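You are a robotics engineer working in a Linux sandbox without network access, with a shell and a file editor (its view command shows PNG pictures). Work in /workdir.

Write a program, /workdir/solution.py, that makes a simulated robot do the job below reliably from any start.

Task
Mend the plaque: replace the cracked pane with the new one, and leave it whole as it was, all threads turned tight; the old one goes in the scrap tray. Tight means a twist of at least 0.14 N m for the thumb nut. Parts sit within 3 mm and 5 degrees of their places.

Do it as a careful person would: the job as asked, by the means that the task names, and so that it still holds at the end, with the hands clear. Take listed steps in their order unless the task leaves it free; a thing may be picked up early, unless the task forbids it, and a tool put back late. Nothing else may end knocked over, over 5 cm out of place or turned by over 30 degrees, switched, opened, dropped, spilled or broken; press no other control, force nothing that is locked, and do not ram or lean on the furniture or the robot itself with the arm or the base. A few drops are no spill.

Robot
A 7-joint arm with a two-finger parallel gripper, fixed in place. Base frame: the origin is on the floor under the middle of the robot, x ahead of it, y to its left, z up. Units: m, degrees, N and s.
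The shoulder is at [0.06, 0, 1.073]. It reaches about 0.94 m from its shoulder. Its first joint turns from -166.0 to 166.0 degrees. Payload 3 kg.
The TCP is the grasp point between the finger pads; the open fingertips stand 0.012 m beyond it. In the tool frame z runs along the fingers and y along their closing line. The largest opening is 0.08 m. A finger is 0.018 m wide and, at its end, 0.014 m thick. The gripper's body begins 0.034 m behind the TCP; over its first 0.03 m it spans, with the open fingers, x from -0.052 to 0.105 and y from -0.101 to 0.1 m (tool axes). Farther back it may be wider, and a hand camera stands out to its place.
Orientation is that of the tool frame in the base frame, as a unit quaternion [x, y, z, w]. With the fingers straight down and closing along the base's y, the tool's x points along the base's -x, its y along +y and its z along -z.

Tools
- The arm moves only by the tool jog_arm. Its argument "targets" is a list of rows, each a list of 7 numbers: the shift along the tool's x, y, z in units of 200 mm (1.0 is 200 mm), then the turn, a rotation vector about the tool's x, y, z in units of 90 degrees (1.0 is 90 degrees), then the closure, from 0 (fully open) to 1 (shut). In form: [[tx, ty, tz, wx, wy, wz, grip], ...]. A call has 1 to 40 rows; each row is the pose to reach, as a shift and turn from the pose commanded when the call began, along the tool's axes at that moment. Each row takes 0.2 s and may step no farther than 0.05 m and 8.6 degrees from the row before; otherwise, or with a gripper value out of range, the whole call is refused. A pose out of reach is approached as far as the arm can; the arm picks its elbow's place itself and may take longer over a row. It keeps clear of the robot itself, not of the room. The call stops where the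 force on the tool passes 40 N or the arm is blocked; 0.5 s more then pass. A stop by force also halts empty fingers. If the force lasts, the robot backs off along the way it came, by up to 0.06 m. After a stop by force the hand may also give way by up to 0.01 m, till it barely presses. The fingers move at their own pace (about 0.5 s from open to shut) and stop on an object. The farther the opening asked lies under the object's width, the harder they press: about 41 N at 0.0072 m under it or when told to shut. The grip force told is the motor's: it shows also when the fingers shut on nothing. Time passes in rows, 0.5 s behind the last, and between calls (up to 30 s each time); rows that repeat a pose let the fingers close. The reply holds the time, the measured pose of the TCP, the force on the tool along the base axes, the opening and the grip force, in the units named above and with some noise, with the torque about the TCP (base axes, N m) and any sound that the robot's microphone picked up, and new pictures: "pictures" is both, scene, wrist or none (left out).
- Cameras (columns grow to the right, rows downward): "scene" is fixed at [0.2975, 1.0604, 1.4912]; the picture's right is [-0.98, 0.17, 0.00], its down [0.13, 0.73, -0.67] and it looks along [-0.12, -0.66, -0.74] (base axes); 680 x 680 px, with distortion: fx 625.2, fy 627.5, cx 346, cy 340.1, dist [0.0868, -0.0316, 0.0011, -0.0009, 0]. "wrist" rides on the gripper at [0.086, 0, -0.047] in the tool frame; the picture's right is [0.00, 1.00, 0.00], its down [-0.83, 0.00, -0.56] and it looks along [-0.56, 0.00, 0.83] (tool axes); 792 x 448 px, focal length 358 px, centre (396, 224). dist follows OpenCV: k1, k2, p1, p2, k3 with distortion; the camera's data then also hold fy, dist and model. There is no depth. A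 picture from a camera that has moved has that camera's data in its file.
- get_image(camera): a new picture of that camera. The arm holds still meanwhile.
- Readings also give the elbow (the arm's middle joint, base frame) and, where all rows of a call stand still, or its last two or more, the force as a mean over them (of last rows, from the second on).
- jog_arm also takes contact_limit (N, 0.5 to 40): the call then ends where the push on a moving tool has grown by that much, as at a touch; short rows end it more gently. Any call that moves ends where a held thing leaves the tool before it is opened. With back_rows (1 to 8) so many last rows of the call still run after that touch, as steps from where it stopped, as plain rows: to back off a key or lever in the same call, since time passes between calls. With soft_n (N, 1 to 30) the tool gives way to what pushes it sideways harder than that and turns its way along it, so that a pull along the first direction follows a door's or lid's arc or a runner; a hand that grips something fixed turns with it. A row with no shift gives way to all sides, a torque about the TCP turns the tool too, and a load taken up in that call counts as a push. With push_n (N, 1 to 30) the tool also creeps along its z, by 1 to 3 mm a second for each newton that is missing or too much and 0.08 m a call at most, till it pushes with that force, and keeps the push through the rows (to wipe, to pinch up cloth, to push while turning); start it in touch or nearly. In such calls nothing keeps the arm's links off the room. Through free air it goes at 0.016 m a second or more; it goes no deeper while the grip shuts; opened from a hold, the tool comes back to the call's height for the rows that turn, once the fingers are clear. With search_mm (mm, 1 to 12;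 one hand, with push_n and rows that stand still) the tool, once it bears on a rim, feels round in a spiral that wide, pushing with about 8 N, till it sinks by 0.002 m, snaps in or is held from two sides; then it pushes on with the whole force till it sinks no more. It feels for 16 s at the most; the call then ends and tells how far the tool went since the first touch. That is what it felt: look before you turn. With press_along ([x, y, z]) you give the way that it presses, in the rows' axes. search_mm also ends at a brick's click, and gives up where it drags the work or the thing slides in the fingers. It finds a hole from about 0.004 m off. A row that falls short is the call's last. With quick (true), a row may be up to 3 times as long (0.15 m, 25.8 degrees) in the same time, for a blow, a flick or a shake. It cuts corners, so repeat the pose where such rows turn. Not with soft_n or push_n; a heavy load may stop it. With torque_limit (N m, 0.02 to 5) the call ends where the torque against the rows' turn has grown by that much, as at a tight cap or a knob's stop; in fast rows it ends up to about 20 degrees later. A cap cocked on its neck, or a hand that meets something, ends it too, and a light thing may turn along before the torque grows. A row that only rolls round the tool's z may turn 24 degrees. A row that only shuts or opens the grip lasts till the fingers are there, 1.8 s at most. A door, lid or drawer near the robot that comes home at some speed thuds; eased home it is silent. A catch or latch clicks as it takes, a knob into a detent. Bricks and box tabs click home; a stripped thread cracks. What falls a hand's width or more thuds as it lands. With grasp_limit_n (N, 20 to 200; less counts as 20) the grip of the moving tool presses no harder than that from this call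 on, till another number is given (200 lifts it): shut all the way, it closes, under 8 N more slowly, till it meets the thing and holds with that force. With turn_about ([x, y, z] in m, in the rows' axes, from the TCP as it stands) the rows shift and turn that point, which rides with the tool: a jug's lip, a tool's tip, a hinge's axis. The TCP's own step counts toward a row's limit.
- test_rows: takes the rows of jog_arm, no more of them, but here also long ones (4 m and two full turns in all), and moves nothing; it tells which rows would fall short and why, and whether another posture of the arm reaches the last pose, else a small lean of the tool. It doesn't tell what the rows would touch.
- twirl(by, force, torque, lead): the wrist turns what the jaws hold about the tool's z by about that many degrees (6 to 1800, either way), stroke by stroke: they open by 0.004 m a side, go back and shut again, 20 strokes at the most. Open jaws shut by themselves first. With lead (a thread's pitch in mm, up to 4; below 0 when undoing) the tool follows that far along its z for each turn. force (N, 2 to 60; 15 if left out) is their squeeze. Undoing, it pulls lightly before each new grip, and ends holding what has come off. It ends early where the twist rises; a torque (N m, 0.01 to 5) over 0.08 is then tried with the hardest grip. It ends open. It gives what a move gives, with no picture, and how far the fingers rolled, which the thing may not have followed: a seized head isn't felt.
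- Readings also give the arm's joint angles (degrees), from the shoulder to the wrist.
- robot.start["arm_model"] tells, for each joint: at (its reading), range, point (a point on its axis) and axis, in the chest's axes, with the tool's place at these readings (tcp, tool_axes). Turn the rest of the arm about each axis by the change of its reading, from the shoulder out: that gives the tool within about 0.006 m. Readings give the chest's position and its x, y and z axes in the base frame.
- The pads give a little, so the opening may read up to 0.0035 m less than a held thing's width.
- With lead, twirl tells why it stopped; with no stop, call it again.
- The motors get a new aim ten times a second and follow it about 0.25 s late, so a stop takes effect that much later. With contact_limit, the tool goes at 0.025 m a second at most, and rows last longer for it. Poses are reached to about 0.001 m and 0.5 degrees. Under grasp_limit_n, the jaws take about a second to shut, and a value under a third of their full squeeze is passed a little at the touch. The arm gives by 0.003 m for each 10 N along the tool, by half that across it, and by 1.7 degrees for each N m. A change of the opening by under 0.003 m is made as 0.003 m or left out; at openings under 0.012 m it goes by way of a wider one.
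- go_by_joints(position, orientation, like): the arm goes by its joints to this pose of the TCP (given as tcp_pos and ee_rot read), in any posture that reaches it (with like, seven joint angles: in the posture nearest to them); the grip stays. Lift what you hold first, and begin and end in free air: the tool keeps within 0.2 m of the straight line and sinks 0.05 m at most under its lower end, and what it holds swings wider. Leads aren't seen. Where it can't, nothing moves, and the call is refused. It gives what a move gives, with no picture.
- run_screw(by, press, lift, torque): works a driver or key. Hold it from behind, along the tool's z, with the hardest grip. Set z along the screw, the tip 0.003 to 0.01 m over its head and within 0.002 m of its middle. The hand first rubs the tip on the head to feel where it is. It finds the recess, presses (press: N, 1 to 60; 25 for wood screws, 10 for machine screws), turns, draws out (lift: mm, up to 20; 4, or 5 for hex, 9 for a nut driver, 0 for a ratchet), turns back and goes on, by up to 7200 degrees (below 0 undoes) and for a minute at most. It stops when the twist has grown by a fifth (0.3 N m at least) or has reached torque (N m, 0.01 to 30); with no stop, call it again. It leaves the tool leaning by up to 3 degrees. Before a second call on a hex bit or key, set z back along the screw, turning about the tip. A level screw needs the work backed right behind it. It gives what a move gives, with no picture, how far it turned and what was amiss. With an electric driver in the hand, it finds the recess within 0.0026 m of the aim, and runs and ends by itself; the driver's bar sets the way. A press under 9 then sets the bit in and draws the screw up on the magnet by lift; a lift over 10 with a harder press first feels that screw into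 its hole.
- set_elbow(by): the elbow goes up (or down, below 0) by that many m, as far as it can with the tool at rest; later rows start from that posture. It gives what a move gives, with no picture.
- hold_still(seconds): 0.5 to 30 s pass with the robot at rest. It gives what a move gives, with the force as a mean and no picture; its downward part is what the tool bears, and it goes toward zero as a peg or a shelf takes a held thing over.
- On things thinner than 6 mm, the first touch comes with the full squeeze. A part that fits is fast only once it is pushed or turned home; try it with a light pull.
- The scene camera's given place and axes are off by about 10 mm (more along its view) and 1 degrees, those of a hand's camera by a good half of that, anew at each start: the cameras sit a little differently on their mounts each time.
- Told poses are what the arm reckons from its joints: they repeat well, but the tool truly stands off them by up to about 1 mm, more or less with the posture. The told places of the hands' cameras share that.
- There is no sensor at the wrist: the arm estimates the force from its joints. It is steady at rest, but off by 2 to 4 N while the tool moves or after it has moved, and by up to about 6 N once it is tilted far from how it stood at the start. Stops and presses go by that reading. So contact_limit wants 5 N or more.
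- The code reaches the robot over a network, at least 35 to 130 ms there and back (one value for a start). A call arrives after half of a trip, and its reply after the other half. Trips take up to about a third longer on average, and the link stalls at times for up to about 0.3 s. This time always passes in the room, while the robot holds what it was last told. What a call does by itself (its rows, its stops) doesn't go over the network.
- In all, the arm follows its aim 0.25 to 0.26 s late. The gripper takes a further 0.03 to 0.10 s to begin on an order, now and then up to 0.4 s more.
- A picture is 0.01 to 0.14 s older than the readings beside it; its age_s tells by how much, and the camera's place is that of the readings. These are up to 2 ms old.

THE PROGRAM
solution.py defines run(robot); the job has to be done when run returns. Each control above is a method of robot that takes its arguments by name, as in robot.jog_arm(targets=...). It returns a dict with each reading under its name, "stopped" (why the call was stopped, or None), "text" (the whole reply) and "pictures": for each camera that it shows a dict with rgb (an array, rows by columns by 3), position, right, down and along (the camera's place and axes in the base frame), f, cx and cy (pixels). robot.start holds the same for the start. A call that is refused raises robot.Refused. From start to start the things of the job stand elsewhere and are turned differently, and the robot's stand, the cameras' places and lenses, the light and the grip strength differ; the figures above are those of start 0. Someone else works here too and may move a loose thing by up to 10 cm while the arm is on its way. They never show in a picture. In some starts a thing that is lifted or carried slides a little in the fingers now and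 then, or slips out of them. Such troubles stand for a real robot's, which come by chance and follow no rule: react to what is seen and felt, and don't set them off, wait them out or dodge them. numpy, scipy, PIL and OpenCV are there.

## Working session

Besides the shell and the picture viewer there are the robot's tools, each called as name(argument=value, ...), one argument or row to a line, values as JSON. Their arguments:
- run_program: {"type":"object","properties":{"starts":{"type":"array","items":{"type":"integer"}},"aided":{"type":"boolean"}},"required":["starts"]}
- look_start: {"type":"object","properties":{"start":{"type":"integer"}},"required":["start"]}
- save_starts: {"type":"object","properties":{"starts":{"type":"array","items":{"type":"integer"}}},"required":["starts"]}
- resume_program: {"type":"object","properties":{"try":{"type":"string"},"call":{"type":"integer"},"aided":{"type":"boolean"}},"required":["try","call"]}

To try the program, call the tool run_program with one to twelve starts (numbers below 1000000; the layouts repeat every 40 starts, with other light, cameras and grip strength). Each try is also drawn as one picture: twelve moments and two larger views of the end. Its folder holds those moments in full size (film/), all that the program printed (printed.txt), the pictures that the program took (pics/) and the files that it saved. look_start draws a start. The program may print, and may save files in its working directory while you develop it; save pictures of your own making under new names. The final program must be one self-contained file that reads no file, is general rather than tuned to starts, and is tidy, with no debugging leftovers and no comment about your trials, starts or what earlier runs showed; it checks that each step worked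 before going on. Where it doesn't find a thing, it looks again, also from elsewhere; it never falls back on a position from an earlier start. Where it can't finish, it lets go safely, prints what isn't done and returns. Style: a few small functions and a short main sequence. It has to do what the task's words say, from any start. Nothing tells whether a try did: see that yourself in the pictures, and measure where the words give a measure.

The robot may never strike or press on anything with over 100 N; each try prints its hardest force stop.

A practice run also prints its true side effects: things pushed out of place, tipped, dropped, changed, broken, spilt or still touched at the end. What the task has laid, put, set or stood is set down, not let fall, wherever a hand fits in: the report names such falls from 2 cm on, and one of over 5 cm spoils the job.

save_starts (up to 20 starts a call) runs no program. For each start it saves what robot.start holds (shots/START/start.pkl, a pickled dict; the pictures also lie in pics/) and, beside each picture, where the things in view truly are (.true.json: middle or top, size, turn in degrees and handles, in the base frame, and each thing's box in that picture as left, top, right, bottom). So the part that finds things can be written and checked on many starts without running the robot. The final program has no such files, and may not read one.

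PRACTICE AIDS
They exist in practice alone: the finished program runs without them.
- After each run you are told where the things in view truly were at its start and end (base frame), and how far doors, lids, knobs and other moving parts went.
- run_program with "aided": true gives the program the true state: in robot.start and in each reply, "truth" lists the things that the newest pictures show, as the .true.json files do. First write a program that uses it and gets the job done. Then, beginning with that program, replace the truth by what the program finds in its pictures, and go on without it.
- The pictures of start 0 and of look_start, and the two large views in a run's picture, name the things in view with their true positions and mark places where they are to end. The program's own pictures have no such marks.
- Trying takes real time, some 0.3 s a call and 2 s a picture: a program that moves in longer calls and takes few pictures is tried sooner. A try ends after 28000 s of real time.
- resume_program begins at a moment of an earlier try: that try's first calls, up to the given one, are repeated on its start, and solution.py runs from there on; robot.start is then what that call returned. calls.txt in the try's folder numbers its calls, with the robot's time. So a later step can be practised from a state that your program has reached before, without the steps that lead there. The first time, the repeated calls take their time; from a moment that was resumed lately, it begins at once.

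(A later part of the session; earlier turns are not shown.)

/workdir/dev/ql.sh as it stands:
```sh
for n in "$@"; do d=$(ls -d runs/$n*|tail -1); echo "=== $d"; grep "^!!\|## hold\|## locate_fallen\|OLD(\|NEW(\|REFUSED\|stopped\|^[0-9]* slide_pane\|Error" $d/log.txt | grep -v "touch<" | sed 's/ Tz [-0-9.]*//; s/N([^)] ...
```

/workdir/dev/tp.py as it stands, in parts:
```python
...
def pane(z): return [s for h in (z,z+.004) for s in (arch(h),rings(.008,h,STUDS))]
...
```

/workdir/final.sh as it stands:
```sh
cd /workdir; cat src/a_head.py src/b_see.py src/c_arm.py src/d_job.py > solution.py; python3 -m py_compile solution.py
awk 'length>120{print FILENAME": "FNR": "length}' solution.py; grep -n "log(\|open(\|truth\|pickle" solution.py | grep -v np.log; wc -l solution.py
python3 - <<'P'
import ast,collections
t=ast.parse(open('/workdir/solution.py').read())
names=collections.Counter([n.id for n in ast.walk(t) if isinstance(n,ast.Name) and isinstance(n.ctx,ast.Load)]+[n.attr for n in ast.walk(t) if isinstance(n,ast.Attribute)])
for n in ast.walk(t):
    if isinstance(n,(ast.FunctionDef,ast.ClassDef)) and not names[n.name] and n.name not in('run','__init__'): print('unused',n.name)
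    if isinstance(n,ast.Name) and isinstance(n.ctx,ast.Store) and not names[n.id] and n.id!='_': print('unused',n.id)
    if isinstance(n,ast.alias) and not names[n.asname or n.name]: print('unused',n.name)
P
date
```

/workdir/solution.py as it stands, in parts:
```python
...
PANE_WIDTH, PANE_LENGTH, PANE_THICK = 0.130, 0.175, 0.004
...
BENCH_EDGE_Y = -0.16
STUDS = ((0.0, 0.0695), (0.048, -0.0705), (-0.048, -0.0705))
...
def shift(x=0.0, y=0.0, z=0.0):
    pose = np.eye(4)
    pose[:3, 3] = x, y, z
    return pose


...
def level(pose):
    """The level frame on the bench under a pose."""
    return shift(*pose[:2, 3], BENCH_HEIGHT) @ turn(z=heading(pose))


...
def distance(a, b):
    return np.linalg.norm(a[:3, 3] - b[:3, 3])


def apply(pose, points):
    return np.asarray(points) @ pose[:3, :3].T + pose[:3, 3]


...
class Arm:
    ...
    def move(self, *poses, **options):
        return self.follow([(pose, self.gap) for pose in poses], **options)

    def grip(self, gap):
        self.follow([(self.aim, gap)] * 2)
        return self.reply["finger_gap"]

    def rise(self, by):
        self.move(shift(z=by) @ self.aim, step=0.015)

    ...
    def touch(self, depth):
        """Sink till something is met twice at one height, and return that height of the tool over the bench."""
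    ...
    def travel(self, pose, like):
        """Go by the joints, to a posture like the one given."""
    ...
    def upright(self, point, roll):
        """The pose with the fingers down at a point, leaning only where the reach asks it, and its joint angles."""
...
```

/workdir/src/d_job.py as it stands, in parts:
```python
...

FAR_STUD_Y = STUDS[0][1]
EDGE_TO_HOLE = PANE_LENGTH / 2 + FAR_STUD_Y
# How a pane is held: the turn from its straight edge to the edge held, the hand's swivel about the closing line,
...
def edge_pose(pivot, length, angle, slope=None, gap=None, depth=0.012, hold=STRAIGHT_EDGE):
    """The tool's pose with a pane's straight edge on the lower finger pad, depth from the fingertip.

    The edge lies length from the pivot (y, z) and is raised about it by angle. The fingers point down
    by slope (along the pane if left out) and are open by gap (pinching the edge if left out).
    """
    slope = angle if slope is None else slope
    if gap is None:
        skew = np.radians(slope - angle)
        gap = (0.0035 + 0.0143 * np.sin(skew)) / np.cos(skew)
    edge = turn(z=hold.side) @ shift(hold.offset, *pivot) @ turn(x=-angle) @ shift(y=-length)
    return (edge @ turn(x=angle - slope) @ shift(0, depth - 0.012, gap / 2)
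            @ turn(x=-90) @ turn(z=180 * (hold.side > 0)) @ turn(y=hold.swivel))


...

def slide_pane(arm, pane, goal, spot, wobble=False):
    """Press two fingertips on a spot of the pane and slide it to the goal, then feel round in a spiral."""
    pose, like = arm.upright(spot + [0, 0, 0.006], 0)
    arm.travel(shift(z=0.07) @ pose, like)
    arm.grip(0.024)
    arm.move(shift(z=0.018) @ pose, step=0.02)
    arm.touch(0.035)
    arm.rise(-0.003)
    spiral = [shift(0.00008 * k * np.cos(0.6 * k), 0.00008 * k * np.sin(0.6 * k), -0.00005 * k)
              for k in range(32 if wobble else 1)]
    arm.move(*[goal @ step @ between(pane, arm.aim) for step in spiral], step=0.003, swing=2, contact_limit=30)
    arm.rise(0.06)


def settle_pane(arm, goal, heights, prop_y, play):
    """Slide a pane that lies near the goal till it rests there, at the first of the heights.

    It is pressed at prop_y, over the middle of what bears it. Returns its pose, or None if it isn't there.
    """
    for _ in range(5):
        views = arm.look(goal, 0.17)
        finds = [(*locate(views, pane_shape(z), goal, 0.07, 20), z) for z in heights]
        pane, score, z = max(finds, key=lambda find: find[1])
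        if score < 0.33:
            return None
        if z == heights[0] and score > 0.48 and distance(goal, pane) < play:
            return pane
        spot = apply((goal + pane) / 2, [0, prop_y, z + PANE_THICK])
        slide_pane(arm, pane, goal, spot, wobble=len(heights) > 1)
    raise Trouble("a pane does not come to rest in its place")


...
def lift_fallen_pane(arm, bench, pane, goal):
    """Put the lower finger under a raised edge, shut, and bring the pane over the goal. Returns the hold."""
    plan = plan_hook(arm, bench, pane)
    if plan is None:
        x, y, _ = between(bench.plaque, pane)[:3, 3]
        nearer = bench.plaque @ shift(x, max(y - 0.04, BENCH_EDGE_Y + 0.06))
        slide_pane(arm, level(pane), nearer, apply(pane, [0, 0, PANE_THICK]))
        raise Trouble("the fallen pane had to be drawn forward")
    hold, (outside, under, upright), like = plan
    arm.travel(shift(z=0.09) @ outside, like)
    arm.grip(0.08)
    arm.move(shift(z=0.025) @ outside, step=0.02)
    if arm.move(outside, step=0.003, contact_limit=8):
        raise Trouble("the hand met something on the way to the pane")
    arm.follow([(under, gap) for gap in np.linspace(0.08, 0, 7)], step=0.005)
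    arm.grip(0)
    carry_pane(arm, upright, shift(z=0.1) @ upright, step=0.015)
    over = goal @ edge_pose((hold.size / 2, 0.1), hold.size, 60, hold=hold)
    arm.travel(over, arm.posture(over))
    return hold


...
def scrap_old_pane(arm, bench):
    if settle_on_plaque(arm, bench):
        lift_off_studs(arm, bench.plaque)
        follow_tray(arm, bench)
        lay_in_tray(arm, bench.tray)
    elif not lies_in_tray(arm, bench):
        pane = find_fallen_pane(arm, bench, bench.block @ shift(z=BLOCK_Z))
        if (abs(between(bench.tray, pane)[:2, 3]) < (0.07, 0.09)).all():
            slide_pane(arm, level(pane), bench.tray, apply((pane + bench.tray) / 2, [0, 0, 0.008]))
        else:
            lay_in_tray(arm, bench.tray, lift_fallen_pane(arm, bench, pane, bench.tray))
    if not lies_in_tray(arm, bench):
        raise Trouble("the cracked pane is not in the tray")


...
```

resume_program(
  try="079_start4033",
  call=184,
  aided=true,
)

```text
start 4033: the program ran to its end; ended at 524 s after 0 calls; force stops 0; side effects: rg pane is still touched; picture: runs/080_start4033/film.png
truly, at the start (base frame, m): new pane middle [0.297, 0.778, 0.752], turned -45.0 degrees; thumb nut middle [0.355, 0.621, 0.765], turned -45.0 degrees; thumb nut middle [0.423, 0.553, 0.765], turned -45.0 degrees; thumb nut middle [0.487, 0.685, 0.765], turned -45.0 degrees; cracked pane middle [0.438, 0.636, 0.756], turned -45.0 degrees; scrap top [0.608, 0.467, 0.724], turned -45.0 degrees; arched plaque middle [0.438, 0.637, 0.742], turned -45.0 degrees; scrap tray middle [0.608, 0.467, 0.733], turned -45.0 degrees
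truly, at the end (base frame, m): new pane middle [0.439, 0.638, 0.756], turned -44.0 degrees; thumb nut middle [0.507, 0.542, 0.727], turned -107.0 degrees; thumb nut middle [0.472, 0.507, 0.727], turned -101.0 degrees; thumb nut middle [0.539, 0.576, 0.727], turned -101.0 degrees; cracked pane middle [0.624, 0.482, 0.726], turned -45.0 degrees; scrap top [0.612, 0.471, 0.724], turned -45.0 degrees; arched plaque middle [0.438, 0.638, 0.742], turned -45.0 degrees; scrap tray middle [0.612, 0.471, 0.733], turned -45.0 degrees; large picture frame middle [0.746, 0.746, 0.727], turned 138.0 degrees; grey frame glass middle [0.746, 0.746, 0.727], turned 138.0 degrees; spotted backing board middle [0.746, 0.746, 0.724], turned 138.0 degrees; silver pickup picture middle [0.524, 0.982, 0.72], its own corners [[0.363, 0.975, 0.72], [0.489, 0.826, 0.72], [0.684, 0.99, 0.72], [0.559, 1.139, 0.72]], 100% lying open; purple brochure page middle [0.546, 0.988, 0.72], its own corners [[0.507, 0.816, 0.72], [0.721, 1.012, 0.72], [0.585, 1.16, 0.72], [0.372, 0.964, 0.721]], 100% lying open; black pickup picture middle [0.558, 0.992, 0.721], its own corners [[0.527, 0.813, 0.72], [0.737, 1.023, 0.72], [0.588, 1.172, 0.72], [0.378, 0.961, 0.721]], 100% lying open
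[0.42, 0.6214, 0.7702] [-0.7, -3.5, 4.3] None [([0.439, 0.638, 0.756], 0)]
```

resume_program(
  try="079_start4033",
  call=185,
  aided=true,
)

```text
start 4033: the program ran to its end; ended at 525 s after 0 calls; force stops 1, the hardest at 40 N; side effects: rg pane is still touched; picture: runs/081_start4033/film.png
truly, at the start (base frame, m): new pane middle [0.297, 0.778, 0.752], turned -45.0 degrees; thumb nut middle [0.355, 0.621, 0.765], turned -45.0 degrees; thumb nut middle [0.423, 0.553, 0.765], turned -45.0 degrees; thumb nut middle [0.487, 0.685, 0.765], turned -45.0 degrees; cracked pane middle [0.438, 0.636, 0.756], turned -45.0 degrees; scrap top [0.608, 0.467, 0.724], turned -45.0 degrees; arched plaque middle [0.438, 0.637, 0.742], turned -45.0 degrees; scrap tray middle [0.608, 0.467, 0.733], turned -45.0 degrees
truly, at the end (base frame, m): new pane middle [0.439, 0.638, 0.756], turned -44.0 degrees; thumb nut middle [0.507, 0.542, 0.727], turned -107.0 degrees; thumb nut middle [0.472, 0.507, 0.727], turned -101.0 degrees; thumb nut middle [0.539, 0.576, 0.727], turned -101.0 degrees; cracked pane middle [0.624, 0.482, 0.726], turned -45.0 degrees; scrap top [0.612, 0.471, 0.724], turned -45.0 degrees; arched plaque middle [0.438, 0.638, 0.742], turned -45.0 degrees; scrap tray middle [0.612, 0.471, 0.733], turned -45.0 degrees; large picture frame middle [0.746, 0.746, 0.727], turned 138.0 degrees; grey frame glass middle [0.746, 0.746, 0.727], turned 138.0 degrees; spotted backing board middle [0.746, 0.746, 0.724], turned 138.0 degrees; silver pickup picture middle [0.524, 0.982, 0.72], its own corners [[0.363, 0.975, 0.72], [0.489, 0.826, 0.72], [0.684, 0.99, 0.72], [0.559, 1.139, 0.72]], 100% lying open; purple brochure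 page middle [0.546, 0.988, 0.72], its own corners [[0.507, 0.816, 0.72], [0.721, 1.012, 0.72], [0.585, 1.16, 0.72], [0.372, 0.964, 0.721]], 100% lying open; black pickup picture middle [0.558, 0.992, 0.721], its own corners [[0.527, 0.813, 0.72], [0.737, 1.023, 0.72], [0.588, 1.172, 0.72], [0.378, 0.961, 0.721]], 100% lying open
[0.4207, 0.6211, 0.7702] [0.5, -3.1, 3.1] stopped in row 3: the force on the tool passed its limit at 40 N (the readings are from after the stop); the commanded pose is now the measured one [([0.439, 0.638, 0.756], 0)]
```

```bash
cd /workdir && cp solution_v8.py solution.py; grep -h -B3 "^[0-9]* rise<slide_pane<settle_pane<settle_on_pl" runs/0[345]*/log.txt | grep -v "^--\|^##\|>>" | sed 's/<settle[a-z_<]*//; s/ Tz.* q [-0-9 ]*/ /; s/jog_ t[0-9]*//' | cut -c1-110 | head -36
```

```text
176 touch<slide_pane  [ -0.1 -17.2  60.4] F [ 1. -2.  1.] stopped in row 17: the force on the tool changed by 
177 touch<slide_pane  [ -0.1 -17.2  60.4] F [ 1. -2.  0.] stopped in row 4: the force on the tool changed by a
178 rise<slide_pane  [ -0.1 -17.1  60.4] F [ 2. -4.  6.] 
179 slide_pane  [  3.  -28.3  55.6] F [ 0. -2. -0.] 
180 rise<slide_pane  [  3.  -28.9 115.3] F [-1. -1. -0.] 
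175 slide_pane  [ -1.4 -24.8  67.5] F [-1. -0.  2.] 
176 touch<slide_pane  [ -1.4 -24.2  58.6] F [-0.  0.  2.] stopped in row 13: the force on the tool changed by 
177 touch<slide_pane  [ -1.7 -24.2  58.6] F [-0.  1.  2.] stopped in row 4: the force on the tool changed by a
178 rise<slide_pane  [ -1.7 -24.2  58.4] F [-1.  0.  7.] 
179 slide_pane  [  2.8 -22.2  53.1] F [-1.  0.  1.] 
180 rise<slide_pane  [  2.6 -22.8 113.2] F [-1.  2. -1.] 
231 slide_pane  [  0.2 -19.6  72.5] F [2. 1. 0.] 
232 touch<slide_pane  [  0.  -19.4  60.4] F [-0.  1.  0.] stopped in row 16: the force on the tool changed by 
233 touch<slide_pane  [  0.1 -19.2  60.4] F [-0.  1.  1.] stopped in row 3: the force on the tool changed by a
234 rise<slide_pane  [  0.1 -19.1  60.3] F [ 1. -1.  7.] 
235 slide_pane  [  2.2 -29.   55.9] F [-1.  1. -1.] 
236 rise<slide_pane  [  2.  -28.8 115.4] F [ 1.  2. -0.] 
259 slide_pane  [ -1.5 -24.2  67.1] F [ 1. -1.  2.] 
260 touch<slide_pane  [ -2.1 -24.   58.8] F [ 1. -2.  3.] stopped in row 12: the force on the tool changed by 
261 touch<slide_pane  [ -2.3 -24.1  58.8] F [ 1. -2.  3.] stopped in row 4: the force on the tool changed by a
262 rise<slide_pane  [ -2.3 -24.1  58.6] F [ 2. -4.  8.] 
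263 slide_pane  [  2.4 -22.   54.3] F [ 0. -0.  2.] 
264 rise<slide_pane  [  2.5 -20.9 114.1] F [ 1. -0.  2.] 
225 touch<slide_pane  [ -2.6 -23.5  50.5] F [-1. -1.  2.] stopped in row 11: the force on the tool changed by 
226 touch<slide_pane  [ -2.6 -23.4  50.5] F [-1. -1.  2.] stopped in row 4: the force on the tool changed by a
227 rise<slide_pane  [ -2.7 -23.3  50.4] F [-1. -4.  9.] 
228 slide_pane  [ -2.5 -23.   50.4] F [-1. -0.  2.] stops so far: 1, the hardest at 40 N|stopped in row 2: the
229 rise<slide_pane  [ -2.3 -23.8 109.8] F [-2. -1.  1.] stops so far: 1, the hardest at 40 N
175 slide_pane  [348.4 620.2 787. ] F [ 2. -3.  2.] 
176 touch<slide_pane  [348.8 620.1 778.6] F [ 2. -3.  2.] stopped in row 13: the force on the tool changed by 
177 touch<slide_pane  [348.7 620.1 778.6] F [ 2. -3.  2.] stopped in row 4: the force on the tool changed by a
178 rise<slide_pane  [348.7 620.3 778.4] F [ 1. -5.  8.] 
179 slide_pane  [354.5 618.6 773.9] F [ 0. -3.  0.] 
180 rise<slide_pane  [354.4 618.1 834.3] F [ 1. -1. -1.] 
175 slide_pane  [461.2 588.6 792.5] F [-0. -2.  1.] 
176 touch<slide_pane  [461.3 588.9 781. ] F [ 2. -2.  2.] stopped in row 16: the force on the tool changed by 
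```

```bash
cd /workdir && grep -l "stops so far" runs/0[345]*/log.txt | tr '\n' ' '; python3 - <<'E'
p='src/d_job.py'; s=open(p).read()
a=s.index("def slide_pane("); b=s.index("    arm.rise(-0.003)")
s=s[:a]+'''def touch_pane(arm, spot):
    """Set two fingertips on a spot of a pane. Returns the height of the pane's underside there."""
    pose, like = arm.upright(spot + [0, 0, 0.006], 0)
    arm.travel(shift(z=0.07) @ pose, like)
    arm.grip(0.024)
    arm.move(shift(z=0.018) @ pose, step=0.02)
    return arm.touch(0.035) - FINGERTIP - PANE_THICK


def slide_pane(arm, pane, goal, wobble=False):
    """Press on the touched pane and slide it to the goal; with wobble, then feel round in a spiral."""
'''+s[b:]
s=s.replace('''        spot = apply((goal + pane) / 2, [0, prop_y, z + PANE_THICK])
        slide_pane(arm, pane, goal, spot, wobble=len(heights) > 1)
''','''        felt = touch_pane(arm, apply((goal + pane) / 2, [0, prop_y, z + PANE_THICK]))
        if abs(felt - heights[0]) < 0.0015 and distance(goal, pane) < play:
            arm.rise(0.06)
            return pane
        slide_pane(arm, pane, goal, wobble=len(heights) > 1)
''')
s=s.replace('''        nearer = bench.plaque @ shift(x, max(y - 0.04, BENCH_EDGE_Y + 0.06))
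        slide_pane(arm, level(pane), nearer, apply(pane, [0, 0, PANE_THICK]))
''','''        touch_pane(arm, apply(pane, [0, 0, PANE_THICK]))
        slide_pane(arm, level(pane), bench.plaque @ shift(x, max(y - 0.04, BENCH_EDGE_Y + 0.06)))
''')
s=s.replace('''            slide_pane(arm, level(pane), bench.tray, apply((pane + bench.tray) / 2, [0, 0, 0.008]))
''','''            touch_pane(arm, apply((pane + bench.tray) / 2, [0, 0, 0.008]))
            slide_pane(arm, level(pane), bench.tray)
''')
s=s.replace("shift(0, depth - 0.012, gap / 2)","shift(0, depth - FINGERTIP, gap / 2)")
s=s.replace("FAR_STUD_Y = STUDS[0][1]\n","FINGERTIP = 0.012\nFAR_STUD_Y = STUDS[0][1]\n")
open(p,'w').write(s)
E
sh final.sh; grep -n "slide_pane\|touch_pane" solution.py; cp -r src src_v9; cp solution.py solution_v9.py; grep -h "^[0-9]* rise<slide_pane<settle_pane<settle_on_pl" runs/0[2345]*/log.txt | sed 's/.*jog_ t[0-9]* \[[ ]*[-0-9.]*  *[-0-9.]*  *\([0-9.]*\).*/\1/' | awk '{z=$1>700?$1-720:$1} z<75{printf "%.1f\n", z}' | sort -n | tr '\n' ' '
```

```text
runs/031_start2/log.txt runs/039_start2019/log.txt 1070 solution.py
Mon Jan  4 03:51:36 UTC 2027
825:def touch_pane(arm, spot):
834:def slide_pane(arm, pane, goal, wobble=False):
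856:        felt = touch_pane(arm, apply((goal + pane) / 2, [0, prop_y, z + PANE_THICK]))
860:        slide_pane(arm, pane, goal, wobble=len(heights) > 1)
976:        touch_pane(arm, apply(pane, [0, 0, PANE_THICK]))
977:        slide_pane(arm, level(pane), bench.plaque @ shift(x, max(y - 0.04, BENCH_EDGE_Y + 0.06)))
1024:            touch_pane(arm, apply((pane + bench.tray) / 2, [0, 0, 0.008]))
1025:            slide_pane(arm, level(pane), bench.tray)
49.3 50.4 50.4 50.6 50.6 58.0 58.1 58.4 58.4 58.4 58.4 58.5 58.5 58.6 58.7 58.7 58.8 59.7 59.7 60.3 60.4 60.6 60.8 
```

run_program(
  starts=[4036,4037,4038,4039,5000,5001,5002,5003,5004,5005,5006,5007],
)

```text
start 4036: the program ran to its end; ended at 967 s after 324 calls; force stops 0; side effects: none; picture: runs/082_start4036/film.png
truly, at the start (base frame, m): new pane middle [0.297, 0.778, 0.752], turned -45.0 degrees; thumb nut middle [0.355, 0.621, 0.765], turned -45.0 degrees; thumb nut middle [0.423, 0.553, 0.765], turned -45.0 degrees; thumb nut middle [0.487, 0.685, 0.765], turned -45.0 degrees; cracked pane middle [0.438, 0.636, 0.756], turned -45.0 degrees; scrap top [0.608, 0.467, 0.724], turned -45.0 degrees; arched plaque middle [0.438, 0.637, 0.742], turned -45.0 degrees
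truly, at the end (base frame, m): new pane middle [0.438, 0.637, 0.756], turned -45.0 degrees; thumb nut middle [0.355, 0.622, 0.765], turned -46.0 degrees; thumb nut middle [0.422, 0.553, 0.765], turned -20.0 degrees; thumb nut middle [0.487, 0.685, 0.765], turned -15.0 degrees; cracked pane middle [0.626, 0.482, 0.726], turned -45.0 degrees; scrap top [0.613, 0.471, 0.724], turned -45.0 degrees; arched plaque middle [0.438, 0.636, 0.742], turned -45.0 degrees; scrap tray middle [0.613, 0.471, 0.733], turned -45.0 degrees; large picture frame middle [0.746, 0.746, 0.727], turned 138.0 degrees; grey frame glass middle [0.746, 0.746, 0.727], turned 138.0 degrees; spotted backing board middle [0.746, 0.746, 0.724], turned 138.0 degrees; silver pickup picture middle [0.524, 0.982, 0.72], its own corners [[0.363, 0.975, 0.72], [0.489, 0.826, 0.72], [0.684, 0.99, 0.72], [0.559, 1.139, 0.72]], 100% lying open; purple brochure page middle [0.546, 0.988, 0.72], its own corners [[0.507, 0.816, 0.72], [0.721, 1.012, 0.72], [0.585, 1.16, 0.72], [0.372, 0.964, 0.721]], 100% lying open; black pickup picture middle [0.558, 0.992, 0.721], its own corners [[0.527, 0.813, 0.72], [0.737, 1.023, 0.72], [0.588, 1.172, 0.72], [0.378, 0.961, 0.721]], 100% lying open
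fit_nut: a nut is no longer where it was seen
The plaque is mended.

start 4037: the program ran to its end; ended at 914 s after 284 calls; force stops 0; side effects: none; picture: runs/082_start4037/film.png
truly, at the start (base frame, m): new pane middle [0.226, 0.778, 0.752], turned -45.0 degrees; thumb nut middle [0.284, 0.621, 0.765], turned -45.0 degrees; thumb nut middle [0.352, 0.553, 0.765], turned -45.0 degrees; thumb nut middle [0.416, 0.685, 0.765], turned -45.0 degrees; cracked pane middle [0.368, 0.636, 0.756], turned -45.0 degrees; scrap top [0.537, 0.467, 0.724], turned -45.0 degrees; scrap tray middle [0.537, 0.467, 0.733], turned -45.0 degrees; brass hanger middle [0.705, 0.231, 0.735], turned -45.0 degrees; wall bumper middle [0.722, 0.282, 0.735], turned -45.0 degrees; wall bumper middle [0.756, 0.248, 0.735], turned -45.0 degrees; wall bumper middle [0.756, 0.316, 0.735], turned -45.0 degrees; wall bumper middle [0.79, 0.282, 0.735], turned -45.0 degrees
truly, at the end (base frame, m): new pane middle [0.368, 0.636, 0.756], turned -46.0 degrees; thumb nut middle [0.285, 0.622, 0.765], turned -53.0 degrees; thumb nut middle [0.352, 0.553, 0.765], turned -23.0 degrees; thumb nut middle [0.418, 0.685, 0.765], turned -23.0 degrees; cracked pane middle [0.554, 0.482, 0.726], turned -45.0 degrees; scrap top [0.541, 0.471, 0.724], turned -45.0 degrees; arched plaque middle [0.368, 0.637, 0.742], turned -46.0 degrees; scrap tray middle [0.541, 0.471, 0.733], turned -45.0 degrees; large picture frame middle [0.675, 0.746, 0.727], turned 138.0 degrees; grey frame glass middle [0.675, 0.746, 0.727], turned 138.0 degrees; spotted backing board middle [0.675, 0.746, 0.724], turned 138.0 degrees; silver pickup picture middle [0.453, 0.982, 0.72], its own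 corners [[0.293, 0.975, 0.72], [0.418, 0.826, 0.72], [0.614, 0.989, 0.72], [0.488, 1.139, 0.72]], 100% lying open; purple brochure page middle [0.476, 0.988, 0.72], its own corners [[0.437, 0.816, 0.72], [0.65, 1.012, 0.72], [0.515, 1.16, 0.72], [0.301, 0.964, 0.721]], 100% lying open; black pickup picture middle [0.487, 0.992, 0.721], its own corners [[0.456, 0.813, 0.72], [0.666, 1.023, 0.72], [0.518, 1.171, 0.72], [0.308, 0.961, 0.721]], 100% lying open
The plaque is mended.

start 4038: the program ran to its end; ended at 920 s after 284 calls; force stops 0; side effects: none; picture: runs/082_start4038/film.png
truly, at the start (base frame, m): new pane middle [0.332, 0.742, 0.752], turned -45.0 degrees; thumb nut middle [0.39, 0.585, 0.765], turned -45.0 degrees; thumb nut middle [0.458, 0.518, 0.765], turned -45.0 degrees; thumb nut middle [0.523, 0.65, 0.765], turned -45.0 degrees; cracked pane middle [0.474, 0.601, 0.756], turned -45.0 degrees; scrap top [0.643, 0.431, 0.724], turned -45.0 degrees
truly, at the end (base frame, m): new pane middle [0.474, 0.601, 0.756], turned -45.0 degrees; thumb nut middle [0.39, 0.585, 0.765], turned -49.0 degrees; thumb nut middle [0.458, 0.517, 0.765], turned -19.0 degrees; thumb nut middle [0.523, 0.649, 0.765], turned -23.0 degrees; cracked pane middle [0.66, 0.447, 0.726], turned -45.0 degrees; scrap top [0.647, 0.435, 0.724], turned -45.0 degrees; arched plaque middle [0.474, 0.6, 0.742], turned -45.0 degrees; scrap tray middle [0.647, 0.435, 0.733], turned -45.0 degrees; large picture frame middle [0.781, 0.711, 0.727], turned 138.0 degrees; grey frame glass middle [0.781, 0.711, 0.727], turned 138.0 degrees; spotted backing board middle [0.781, 0.711, 0.724], turned 138.0 degrees; silver pickup picture middle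 [0.559, 0.947, 0.72], its own corners [[0.399, 0.94, 0.72], [0.524, 0.79, 0.72], [0.72, 0.954, 0.72], [0.594, 1.103, 0.72]], 100% lying open; purple brochure page middle [0.582, 0.952, 0.72], its own corners [[0.543, 0.781, 0.72], [0.756, 0.977, 0.72], [0.621, 1.124, 0.72], [0.407, 0.928, 0.721]], 100% lying open; black pickup picture middle [0.593, 0.957, 0.721], its own corners [[0.562, 0.777, 0.72], [0.773, 0.987, 0.72], [0.624, 1.136, 0.72], [0.414, 0.926, 0.721]], 100% lying open
The plaque is mended.

start 4039: the program ran to its end; ended at 939 s after 284 calls; force stops 0; side effects: none; picture: runs/082_start4039/film.png
truly, at the start (base frame, m): new pane middle [0.332, 0.742, 0.752], turned -45.0 degrees; thumb nut middle [0.39, 0.585, 0.765], turned -45.0 degrees; thumb nut middle [0.458, 0.518, 0.765], turned -45.0 degrees; thumb nut middle [0.523, 0.65, 0.765], turned -45.0 degrees; cracked pane middle [0.474, 0.601, 0.756], turned -45.0 degrees; scrap top [0.643, 0.431, 0.724], turned -45.0 degrees
truly, at the end (base frame, m): new pane middle [0.475, 0.6, 0.756], turned -45.0 degrees; thumb nut middle [0.39, 0.585, 0.765], turned -49.0 degrees; thumb nut middle [0.458, 0.517, 0.765], turned -19.0 degrees; thumb nut middle [0.523, 0.649, 0.765], turned -24.0 degrees; cracked pane middle [0.66, 0.446, 0.726], turned -45.0 degrees; scrap top [0.647, 0.435, 0.724], turned -45.0 degrees; arched plaque middle [0.474, 0.6, 0.742], turned -45.0 degrees; scrap tray middle [0.647, 0.435, 0.733], turned -45.0 degrees; large picture frame middle [0.781, 0.711, 0.727], turned 138.0 degrees; grey frame glass middle [0.781, 0.711, 0.727], turned 138.0 degrees; spotted backing board middle [0.781, 0.711, 0.724], turned 138.0 degrees; silver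 pickup picture middle [0.559, 0.947, 0.72], its own corners [[0.399, 0.94, 0.72], [0.524, 0.79, 0.72], [0.72, 0.954, 0.72], [0.594, 1.103, 0.72]], 100% lying open; purple brochure page middle [0.582, 0.952, 0.72], its own corners [[0.543, 0.781, 0.72], [0.756, 0.977, 0.72], [0.621, 1.124, 0.72], [0.407, 0.928, 0.721]], 100% lying open; black pickup picture middle [0.593, 0.957, 0.721], its own corners [[0.562, 0.777, 0.72], [0.773, 0.987, 0.72], [0.624, 1.136, 0.72], [0.414, 0.926, 0.721]], 100% lying open
The plaque is mended.

start 5000: the program ran to its end; ended at 973 s after 323 calls; force stops 0; side effects: none; picture: runs/082_start5000/film.png
truly, at the start (base frame, m): new pane middle [0.155, 0.707, 0.752], turned -45.0 degrees; thumb nut middle [0.214, 0.55, 0.765], turned -45.0 degrees; thumb nut middle [0.281, 0.482, 0.765], turned -45.0 degrees; thumb nut middle [0.346, 0.614, 0.765], turned -45.0 degrees; cracked pane middle [0.297, 0.566, 0.756], turned -45.0 degrees; scrap top [0.467, 0.396, 0.724], turned -45.0 degrees
truly, at the end (base frame, m): new pane middle [0.297, 0.566, 0.756], turned -46.0 degrees; thumb nut middle [0.214, 0.551, 0.765], turned -51.0 degrees; thumb nut middle [0.281, 0.483, 0.765], turned -21.0 degrees; thumb nut middle [0.347, 0.614, 0.765], turned 34.0 degrees; cracked pane middle [0.486, 0.411, 0.726], turned -45.0 degrees; scrap top [0.472, 0.401, 0.724], turned -45.0 degrees; arched plaque middle [0.298, 0.566, 0.742], turned -46.0 degrees; scrap tray middle [0.472, 0.401, 0.733], turned -45.0 degrees; large picture frame middle [0.605, 0.675, 0.727], turned 138.0 degrees; grey frame glass middle [0.605, 0.675, 0.727], turned 138.0 degrees; spotted backing board middle [0.605, 0.675, 0.724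], turned 138.0 degrees; silver pickup picture middle [0.383, 0.911, 0.72], its own corners [[0.222, 0.904, 0.72], [0.348, 0.755, 0.72], [0.543, 0.919, 0.72], [0.418, 1.068, 0.72]], 100% lying open; purple brochure page middle [0.405, 0.917, 0.72], its own corners [[0.366, 0.745, 0.72], [0.58, 0.941, 0.72], [0.445, 1.089, 0.72], [0.231, 0.893, 0.721]], 100% lying open; black pickup picture middle [0.416, 0.921, 0.721], its own corners [[0.386, 0.742, 0.72], [0.596, 0.952, 0.72], [0.447, 1.101, 0.72], [0.237, 0.891, 0.721]], 100% lying open
remove_nut: stopped in row 18: the held thing left the tool; the commanded pose is now the measured one
The plaque is mended.

start 5001: the program ran to its end; ended at 964 s after 292 calls; force stops 0; side effects: none; picture: runs/082_start5001/film.png
truly, at the start (base frame, m): new pane middle [0.262, 0.742, 0.752], turned -45.0 degrees; thumb nut middle [0.32, 0.585, 0.765], turned -45.0 degrees; thumb nut middle [0.387, 0.518, 0.765], turned -45.0 degrees; thumb nut middle [0.452, 0.65, 0.765], turned -45.0 degrees; cracked pane middle [0.403, 0.601, 0.756], turned -45.0 degrees; scrap top [0.605, 0.442, 0.724], turned -38.0 degrees
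truly, at the end (base frame, m): new pane middle [0.403, 0.601, 0.756], turned -46.0 degrees; thumb nut middle [0.32, 0.587, 0.765], turned -45.0 degrees; thumb nut middle [0.387, 0.518, 0.765], turned -19.0 degrees; thumb nut middle [0.453, 0.649, 0.765], turned -19.0 degrees; cracked pane middle [0.619, 0.459, 0.726], turned -38.0 degrees; scrap top [0.608, 0.446, 0.724], turned -38.0 degrees; arched plaque middle [0.404, 0.601, 0.742], turned -46.0 degrees; scrap tray middle [0.608, 0.446, 0.733], turned -38.0 degrees; large picture frame middle [0.711, 0.711, 0.727], turned 138.0 degrees; grey frame glass middle [0.711, 0.711, 0.727], turned 138.0 degrees; spotted backing board middle [0.711, 0.711, 0.724], turned 138.0 degrees; silver pickup picture middle [0.489, 0.947, 0.72], its own corners [[0.328, 0.94, 0.72], [0.454, 0.79, 0.72], [0.649, 0.954, 0.72], [0.524, 1.103, 0.72]], 100% lying open; purple brochure page middle [0.511, 0.952, 0.72], its own corners [[0.472, 0.781, 0.72], [0.686, 0.977, 0.72], [0.551, 1.124, 0.72], [0.337, 0.928, 0.721]], 100% lying open; black pickup picture middle [0.523, 0.957, 0.721], its own corners [[0.492, 0.777, 0.72], [0.702, 0.987, 0.72], [0.553, 1.136, 0.72], [0.343, 0.926, 0.721]], 100% lying open
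The plaque is mended.

start 5002: the program ran to its end; ended at 914 s after 284 calls; force stops 0; side effects: none; picture: runs/082_start5002/film.png
truly, at the start (base frame, m): new pane middle [0.297, 0.707, 0.752], turned -45.0 degrees; thumb nut middle [0.355, 0.55, 0.765], turned -45.0 degrees; thumb nut middle [0.423, 0.482, 0.765], turned -45.0 degrees; thumb nut middle [0.487, 0.614, 0.765], turned -45.0 degrees; cracked pane middle [0.438, 0.566, 0.756], turned -45.0 degrees; scrap top [0.608, 0.396, 0.724], turned -45.0 degrees; arched plaque middle [0.438, 0.566, 0.742], turned -45.0 degrees; scrap tray middle [0.608, 0.396, 0.733], turned -45.0 degrees
truly, at the end (base frame, m): new pane middle [0.44, 0.566, 0.756], turned -46.0 degrees; thumb nut middle [0.356, 0.551, 0.765], turned 131.0 degrees; thumb nut middle [0.423, 0.483, 0.765], turned -20.0 degrees; thumb nut middle [0.489, 0.614, 0.765], turned -22.0 degrees; cracked pane middle [0.625, 0.411, 0.726], turned -45.0 degrees; scrap top [0.612, 0.4, 0.724], turned -45.0 degrees; arched plaque middle [0.439, 0.566, 0.742], turned -46.0 degrees; scrap tray middle [0.612, 0.4, 0.733], turned -45.0 degrees; large picture frame middle [0.746, 0.675, 0.727], turned 138.0 degrees; grey frame glass middle [0.746, 0.675, 0.727], turned 138.0 degrees; spotted backing board middle [0.746, 0.675, 0.724], turned 138.0 degrees; silver pickup picture middle [0.524, 0.911, 0.72], its own corners [[0.364, 0.904, 0.72], [0.489, 0.755, 0.72], [0.684, 0.919, 0.72], [0.559, 1.068, 0.72]], 100% lying open; purple brochure page middle [0.547, 0.917, 0.72], its own corners [[0.507, 0.745, 0.72], [0.721, 0.941, 0.72], [0.586, 1.089, 0.72], [0.372, 0.893, 0.721]], 100% lying open; black pickup picture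 middle [0.558, 0.921, 0.721], its own corners [[0.527, 0.742, 0.72], [0.737, 0.952, 0.72], [0.589, 1.101, 0.72], [0.379, 0.891, 0.721]], 100% lying open
The plaque is mended.

start 5003: the program ran to its end; ended at 964 s after 284 calls; force stops 0; side effects: none; picture: runs/082_start5003/film.png
truly, at the start (base frame, m): new pane middle [0.297, 0.707, 0.752], turned -45.0 degrees; thumb nut middle [0.355, 0.55, 0.765], turned -45.0 degrees; thumb nut middle [0.423, 0.482, 0.765], turned -45.0 degrees; thumb nut middle [0.487, 0.614, 0.765], turned -45.0 degrees; cracked pane middle [0.438, 0.566, 0.756], turned -45.0 degrees; scrap top [0.628, 0.389, 0.724], turned -36.0 degrees; arched plaque middle [0.438, 0.566, 0.742], turned -45.0 degrees; scrap tray middle [0.628, 0.389, 0.733], turned -36.0 degrees
truly, at the end (base frame, m): new pane middle [0.439, 0.566, 0.756], turned -45.0 degrees; thumb nut middle [0.355, 0.551, 0.765], turned 139.0 degrees; thumb nut middle [0.423, 0.483, 0.765], turned -11.0 degrees; thumb nut middle [0.488, 0.615, 0.765], turned -19.0 degrees; cracked pane middle [0.642, 0.407, 0.726], turned -36.0 degrees; scrap top [0.632, 0.394, 0.724], turned -36.0 degrees; arched plaque middle [0.439, 0.566, 0.742], turned -45.0 degrees; scrap tray middle [0.632, 0.394, 0.733], turned -36.0 degrees; large picture frame middle [0.746, 0.675, 0.727], turned 138.0 degrees; grey frame glass middle [0.746, 0.675, 0.727], turned 138.0 degrees; spotted backing board middle [0.746, 0.675, 0.724], turned 138.0 degrees; silver pickup picture middle [0.524, 0.911, 0.72], its own corners [[0.364, 0.904, 0.72], [0.489, 0.755, 0.72], [0.684, 0.919, 0.72], [0.559, 1.068, 0.72]], 100% lying open; purple brochure page middle [0.547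, 0.917, 0.72], its own corners [[0.507, 0.745, 0.72], [0.721, 0.941, 0.72], [0.586, 1.089, 0.72], [0.372, 0.893, 0.721]], 100% lying open; black pickup picture middle [0.558, 0.921, 0.721], its own corners [[0.527, 0.742, 0.72], [0.737, 0.952, 0.72], [0.589, 1.101, 0.72], [0.379, 0.891, 0.721]], 100% lying open
The plaque is mended.

start 5004: the program ran to its end; ended at 900 s after 284 calls; force stops 0; side effects: none; picture: runs/082_start5004/film.png
truly, at the start (base frame, m): new pane middle [0.12, 0.742, 0.752], turned -45.0 degrees; thumb nut middle [0.178, 0.585, 0.765], turned -45.0 degrees; thumb nut middle [0.246, 0.518, 0.765], turned -45.0 degrees; thumb nut middle [0.31, 0.65, 0.765], turned -45.0 degrees; cracked pane middle [0.262, 0.601, 0.756], turned -45.0 degrees; scrap top [0.431, 0.431, 0.724], turned -45.0 degrees; scrap tray middle [0.431, 0.431, 0.733], turned -45.0 degrees; arched plaque middle [0.262, 0.601, 0.742], turned -45.0 degrees; wall bumper middle [0.616, 0.247, 0.735], turned -45.0 degrees; wall bumper middle [0.65, 0.281, 0.735], turned -45.0 degrees; brass hanger middle [0.599, 0.196, 0.735], turned -45.0 degrees; large picture frame middle [0.569, 0.711, 0.727], turned 138.0 degrees
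truly, at the end (base frame, m): new pane middle [0.261, 0.601, 0.756], turned -46.0 degrees; thumb nut middle [0.178, 0.586, 0.765], turned -50.0 degrees; thumb nut middle [0.246, 0.517, 0.765], turned -25.0 degrees; thumb nut middle [0.311, 0.649, 0.765], turned -27.0 degrees; cracked pane middle [0.445, 0.448, 0.726], turned -45.0 degrees; scrap top [0.434, 0.435, 0.724], turned -45.0 degrees; arched plaque middle [0.262, 0.601, 0.742], turned -46.0 degrees; scrap tray middle [0.434, 0.435, 0.733], turned -45.0 degrees; large picture frame middle [0.569, 0.711, 0.727], turned 138.0 degrees; grey frame glass middle [0.569, 0.711, 0.727], turned 138.0 degrees; spotted backing board middle [0.569, 0.711, 0.724], turned 138.0 degrees; silver pickup picture middle [0.347, 0.947, 0.72], its own corners [[0.187, 0.94, 0.72], [0.312, 0.79, 0.72], [0.508, 0.954, 0.72], [0.382, 1.103, 0.72]], 100% lying open; purple brochure page middle [0.37, 0.952, 0.72], its own corners [[0.33, 0.781, 0.72], [0.544, 0.977, 0.72], [0.409, 1.124, 0.72], [0.195, 0.928, 0.721]], 100% lying open; black pickup picture middle [0.381, 0.957, 0.721], its own corners [[0.35, 0.777, 0.72], [0.56, 0.987, 0.72], [0.412, 1.136, 0.72], [0.202, 0.926, 0.721]], 100% lying open
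The plaque is mended.

start 5005: the program ran to its end; ended at 909 s after 285 calls; force stops 0; side effects: none; picture: runs/082_start5005/film.png
truly, at the start (base frame, m): new pane middle [0.66, 0.24, 0.752], turned -90.0 degrees; thumb nut middle [0.59, 0.088, 0.765], turned -90.0 degrees; thumb nut middle [0.59, -0.008, 0.765], turned -90.0 degrees; thumb nut middle [0.729, 0.04, 0.765], turned -90.0 degrees; cracked pane middle [0.66, 0.04, 0.756], turned -90.0 degrees; scrap top [0.669, -0.212, 0.724], turned -85.0 degrees; arched plaque middle [0.66, 0.04, 0.742], turned -90.0 degrees; scrap tray middle [0.669, -0.212, 0.733], turned -85.0 degrees
truly, at the end (base frame, m): new pane middle [0.661, 0.039, 0.756], turned -91.0 degrees; thumb nut middle [0.591, 0.088, 0.765], turned -99.0 degrees; thumb nut middle [0.59, -0.008, 0.765], turned -43.0 degrees; thumb nut middle [0.73, 0.039, 0.765], turned -59.0 degrees; cracked pane middle [0.691, -0.21, 0.726], turned -85.0 degrees; scrap top [0.674, -0.211, 0.724], turned -85.0 degrees; arched plaque middle [0.661, 0.04, 0.742], turned -91.0 degrees; scrap tray middle [0.674, -0.211, 0.733], turned -85.0 degrees; large picture frame middle [0.955, -0.1, 0.727], turned 93.0 degrees; grey frame glass middle [0.955, -0.1, 0.727], turned 93.0 degrees; spotted backing board middle [0.955, -0.1, 0.724], turned 93.0 degrees; silver pickup picture middle [0.965, 0.224, 0.72], its own corners [[0.846, 0.332, 0.72], [0.829, 0.138, 0.72], [1.084, 0.116, 0.72], [1.101, 0.31, 0.72]], 100% lying open; purple brochure page middle [0.985, 0.212, 0.72], its own corners [[0.836, 0.118, 0.72], [1.125, 0.106, 0.72], [1.134, 0.306, 0.72], [0.845, 0.318, 0.721]], 100% lying open; black pickup picture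 middle [0.996, 0.207, 0.721], its own corners [[0.848, 0.102, 0.72], [1.144, 0.102, 0.72], [1.144, 0.312, 0.72], [0.847, 0.312, 0.721]], 100% lying open
The plaque is mended.

start 5006: the program ran to its end; ended at 1047 s after 361 calls; force stops 0; side effects: none; picture: runs/082_start5006/film.png
truly, at the start (base frame, m): new pane middle [0.226, 0.778, 0.752], turned -45.0 degrees; thumb nut middle [0.284, 0.621, 0.765], turned -45.0 degrees; thumb nut middle [0.352, 0.553, 0.765], turned -45.0 degrees; thumb nut middle [0.416, 0.685, 0.765], turned -45.0 degrees; cracked pane middle [0.367, 0.636, 0.756], turned -45.0 degrees; scrap top [0.538, 0.469, 0.724], turned -45.0 degrees; scrap tray middle [0.538, 0.469, 0.733], turned -45.0 degrees; arched plaque middle [0.367, 0.637, 0.742], turned -45.0 degrees; wall bumper middle [0.722, 0.282, 0.735], turned -45.0 degrees
truly, at the end (base frame, m): new pane middle [0.226, 0.778, 0.752], turned -45.0 degrees; thumb nut middle [0.435, 0.543, 0.727], turned -107.0 degrees; thumb nut middle [0.401, 0.508, 0.727], turned -103.0 degrees; thumb nut middle [0.469, 0.576, 0.727], turned -103.0 degrees; cracked pane middle [0.336, 0.698, 0.734], turned -35.0 degrees; scrap top [0.538, 0.469, 0.724], turned -45.0 degrees; arched plaque middle [0.367, 0.637, 0.742], turned -45.0 degrees; scrap tray middle [0.538, 0.469, 0.733], turned -45.0 degrees; silver pickup picture middle [0.453, 0.982, 0.72], its own corners [[0.293, 0.975, 0.72], [0.418, 0.826, 0.72], [0.613, 0.99, 0.72], [0.488, 1.139, 0.72]], 100% lying open; purple brochure page middle [0.475, 0.988, 0.72], its own corners [[0.436, 0.816, 0.72], [0.65, 1.012, 0.72], [0.515, 1.16, 0.72], [0.301, 0.964, 0.721]], 100% lying open; black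 pickup picture middle [0.487, 0.992, 0.721], its own corners [[0.456, 0.813, 0.72], [0.666, 1.023, 0.72], [0.517, 1.172, 0.72], [0.308, 0.961, 0.721]], 100% lying open; large picture frame middle [0.675, 0.746, 0.727], turned 138.0 degrees; grey frame glass middle [0.675, 0.746, 0.727], turned 138.0 degrees; spotted backing board middle [0.675, 0.746, 0.724], turned 138.0 degrees
scrap_old_pane: stopped in row 8: the held thing left the tool; the commanded pose is now the measured one
scrap_old_pane: the fallen pane had to be drawn forward
scrap_old_pane: the pane is not in the fingers
scrap_old_pane: the fallen pane had to be drawn forward
scrap_old_pane: the fallen pane had to be drawn forward
scrap_old_pane: the fallen pane had to be drawn forward
scrap_old_pane: the fallen pane had to be drawn forward
Not done: scrap the cracked pane, fit the new pane, do up nut 3, do up nut 2, do up nut 1

start 5007: the program ran to its end; ended at 929 s after 284 calls; force stops 0; side effects: none; picture: runs/082_start5007/film.png
truly, at the start (base frame, m): new pane middle [0.367, 0.707, 0.752], turned -45.0 degrees; thumb nut middle [0.425, 0.55, 0.765], turned -45.0 degrees; thumb nut middle [0.493, 0.482, 0.765], turned -45.0 degrees; thumb nut middle [0.558, 0.615, 0.765], turned -45.0 degrees; cracked pane middle [0.509, 0.566, 0.756], turned -45.0 degrees; scrap top [0.679, 0.396, 0.724], turned -45.0 degrees
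truly, at the end (base frame, m): new pane middle [0.509, 0.565, 0.756], turned -45.0 degrees; thumb nut middle [0.425, 0.55, 0.765], turned -51.0 degrees; thumb nut middle [0.493, 0.482, 0.765], turned -10.0 degrees; thumb nut middle [0.558, 0.614, 0.765], turned -9.0 degrees; cracked pane middle [0.696, 0.412, 0.726], turned -45.0 degrees; scrap top [0.683, 0.401, 0.724], turned -45.0 degrees; arched plaque middle [0.509, 0.566, 0.742], turned -45.0 degrees; scrap tray middle [0.683, 0.401, 0.733], turned -45.0 degrees; large picture frame middle [0.816, 0.676, 0.727], turned 138.0 degrees; grey frame glass middle [0.816, 0.676, 0.727], turned 138.0 degrees; spotted backing board middle [0.816, 0.676, 0.724], turned 138.0 degrees; silver pickup picture middle [0.594, 0.912, 0.72], its own corners [[0.434, 0.904, 0.72], [0.559, 0.755, 0.72], [0.755, 0.919, 0.72], [0.629, 1.068, 0.72]], 100% lying open; purple brochure page middle [0.617, 0.917, 0.72], its own corners [[0.578, 0.746, 0.72], [0.791, 0.942, 0.72], [0.656, 1.089, 0.72], [0.442, 0.893, 0.721]], 100% lying open; black pickup picture middle [0.628, 0.922, 0.721], its own corners [[0.598, 0.742, 0.72], [0.807, 0.952, 0.72], [0.659, 1.101, 0.72], [0.449, 0.891, 0.721]], 100% lying open
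The plaque is mended.
```

View /workdir/runs/082_start5006/film.png

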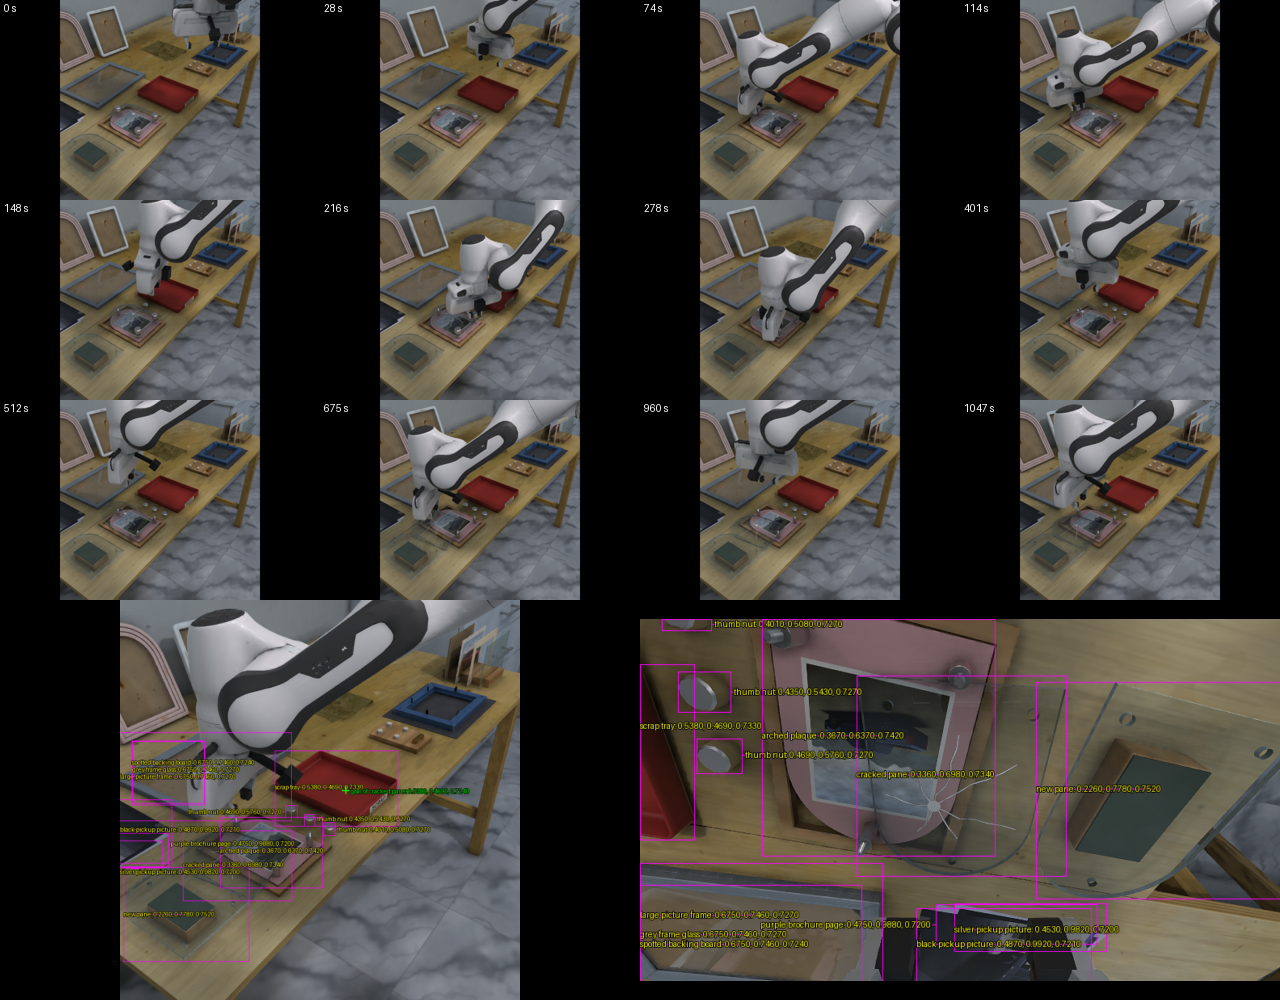

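```bash
cd /workdir && awk '{printf "%s", substr($4,1,2)=="go"?"T":substr($4,1,1); if($1%50==0) printf "|%d\n",$1}' runs/082_start5006/calls.txt; echo; grep hold runs/082_start5006/calls.txt | tr '\n' ';'; ls runs/082_start5006/pics | head -16 | tr '\n' ' '; cat runs/082_start5006/pics/$(ls runs/082_start5006/pics | grep json | sed -n 4p) | head -c 600
```

```text
gTgTgTgTgTgTgTgTgTgTgTgTgTgTgTjjjjjjjjjtjjjjjTgTgT|50
gTgTjjjjjjjjjtjjjjjTgTgTgTgTjjjjjjjjjtjjjjjTgTgTgT|100
gTjjjjjjjjhjjjTgTgTgTgTgTgTgTgTgTgTgTgTjjjjjjjhjjj|150
TgTgTgTgTgTgTgTgTgTgTgTgTjjjjjjhjjjTgTgTgTgTgTgTgT|200
gTgTgTgTgTgTgTgTgTjjjjjjjhjjjTgTgTgTgTgTgTgTgTgTgT|250
gTgTgTgTgTgTjjjjjjjhjjjTgTgTgTgTgTgTgTgTgTgTgTgTgT|300
gTgTgTjjjjjjjhjjjTgTgTgTgTgTgTgTgTgTgTgTgTgTgTgTgT|350
jjjjjjjhjjj
111 384.1 s hold_still;147 473.2 s hold_still;182 562.5 s hold_still;226 687.5 s hold_still;270 805.4 s hold_still;314 924.9 s hold_still;358 1043.5 s hold_still;000_scene.json 000_scene.png 000_wrist.json 000_wrist.png 001_scene.json 001_scene.png 003_wrist.json 003_wrist.png 006_wrist.json 006_wrist.png 008_wrist.json 008_wrist.png 010_wrist.json 010_wrist.png 013_wrist.json 013_wrist.png {"position": [0.3021, 0.5155, 1.0685], "right": [-0.9059, 0.4236, 0.0018], "down": [0.3515, 0.7493, 0.5612], "along": [0.2364, 0.5091, -0.8276], "f": 357.5, "cx": 396.0, "cy": 224.0, "age_s": 0.024}
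```

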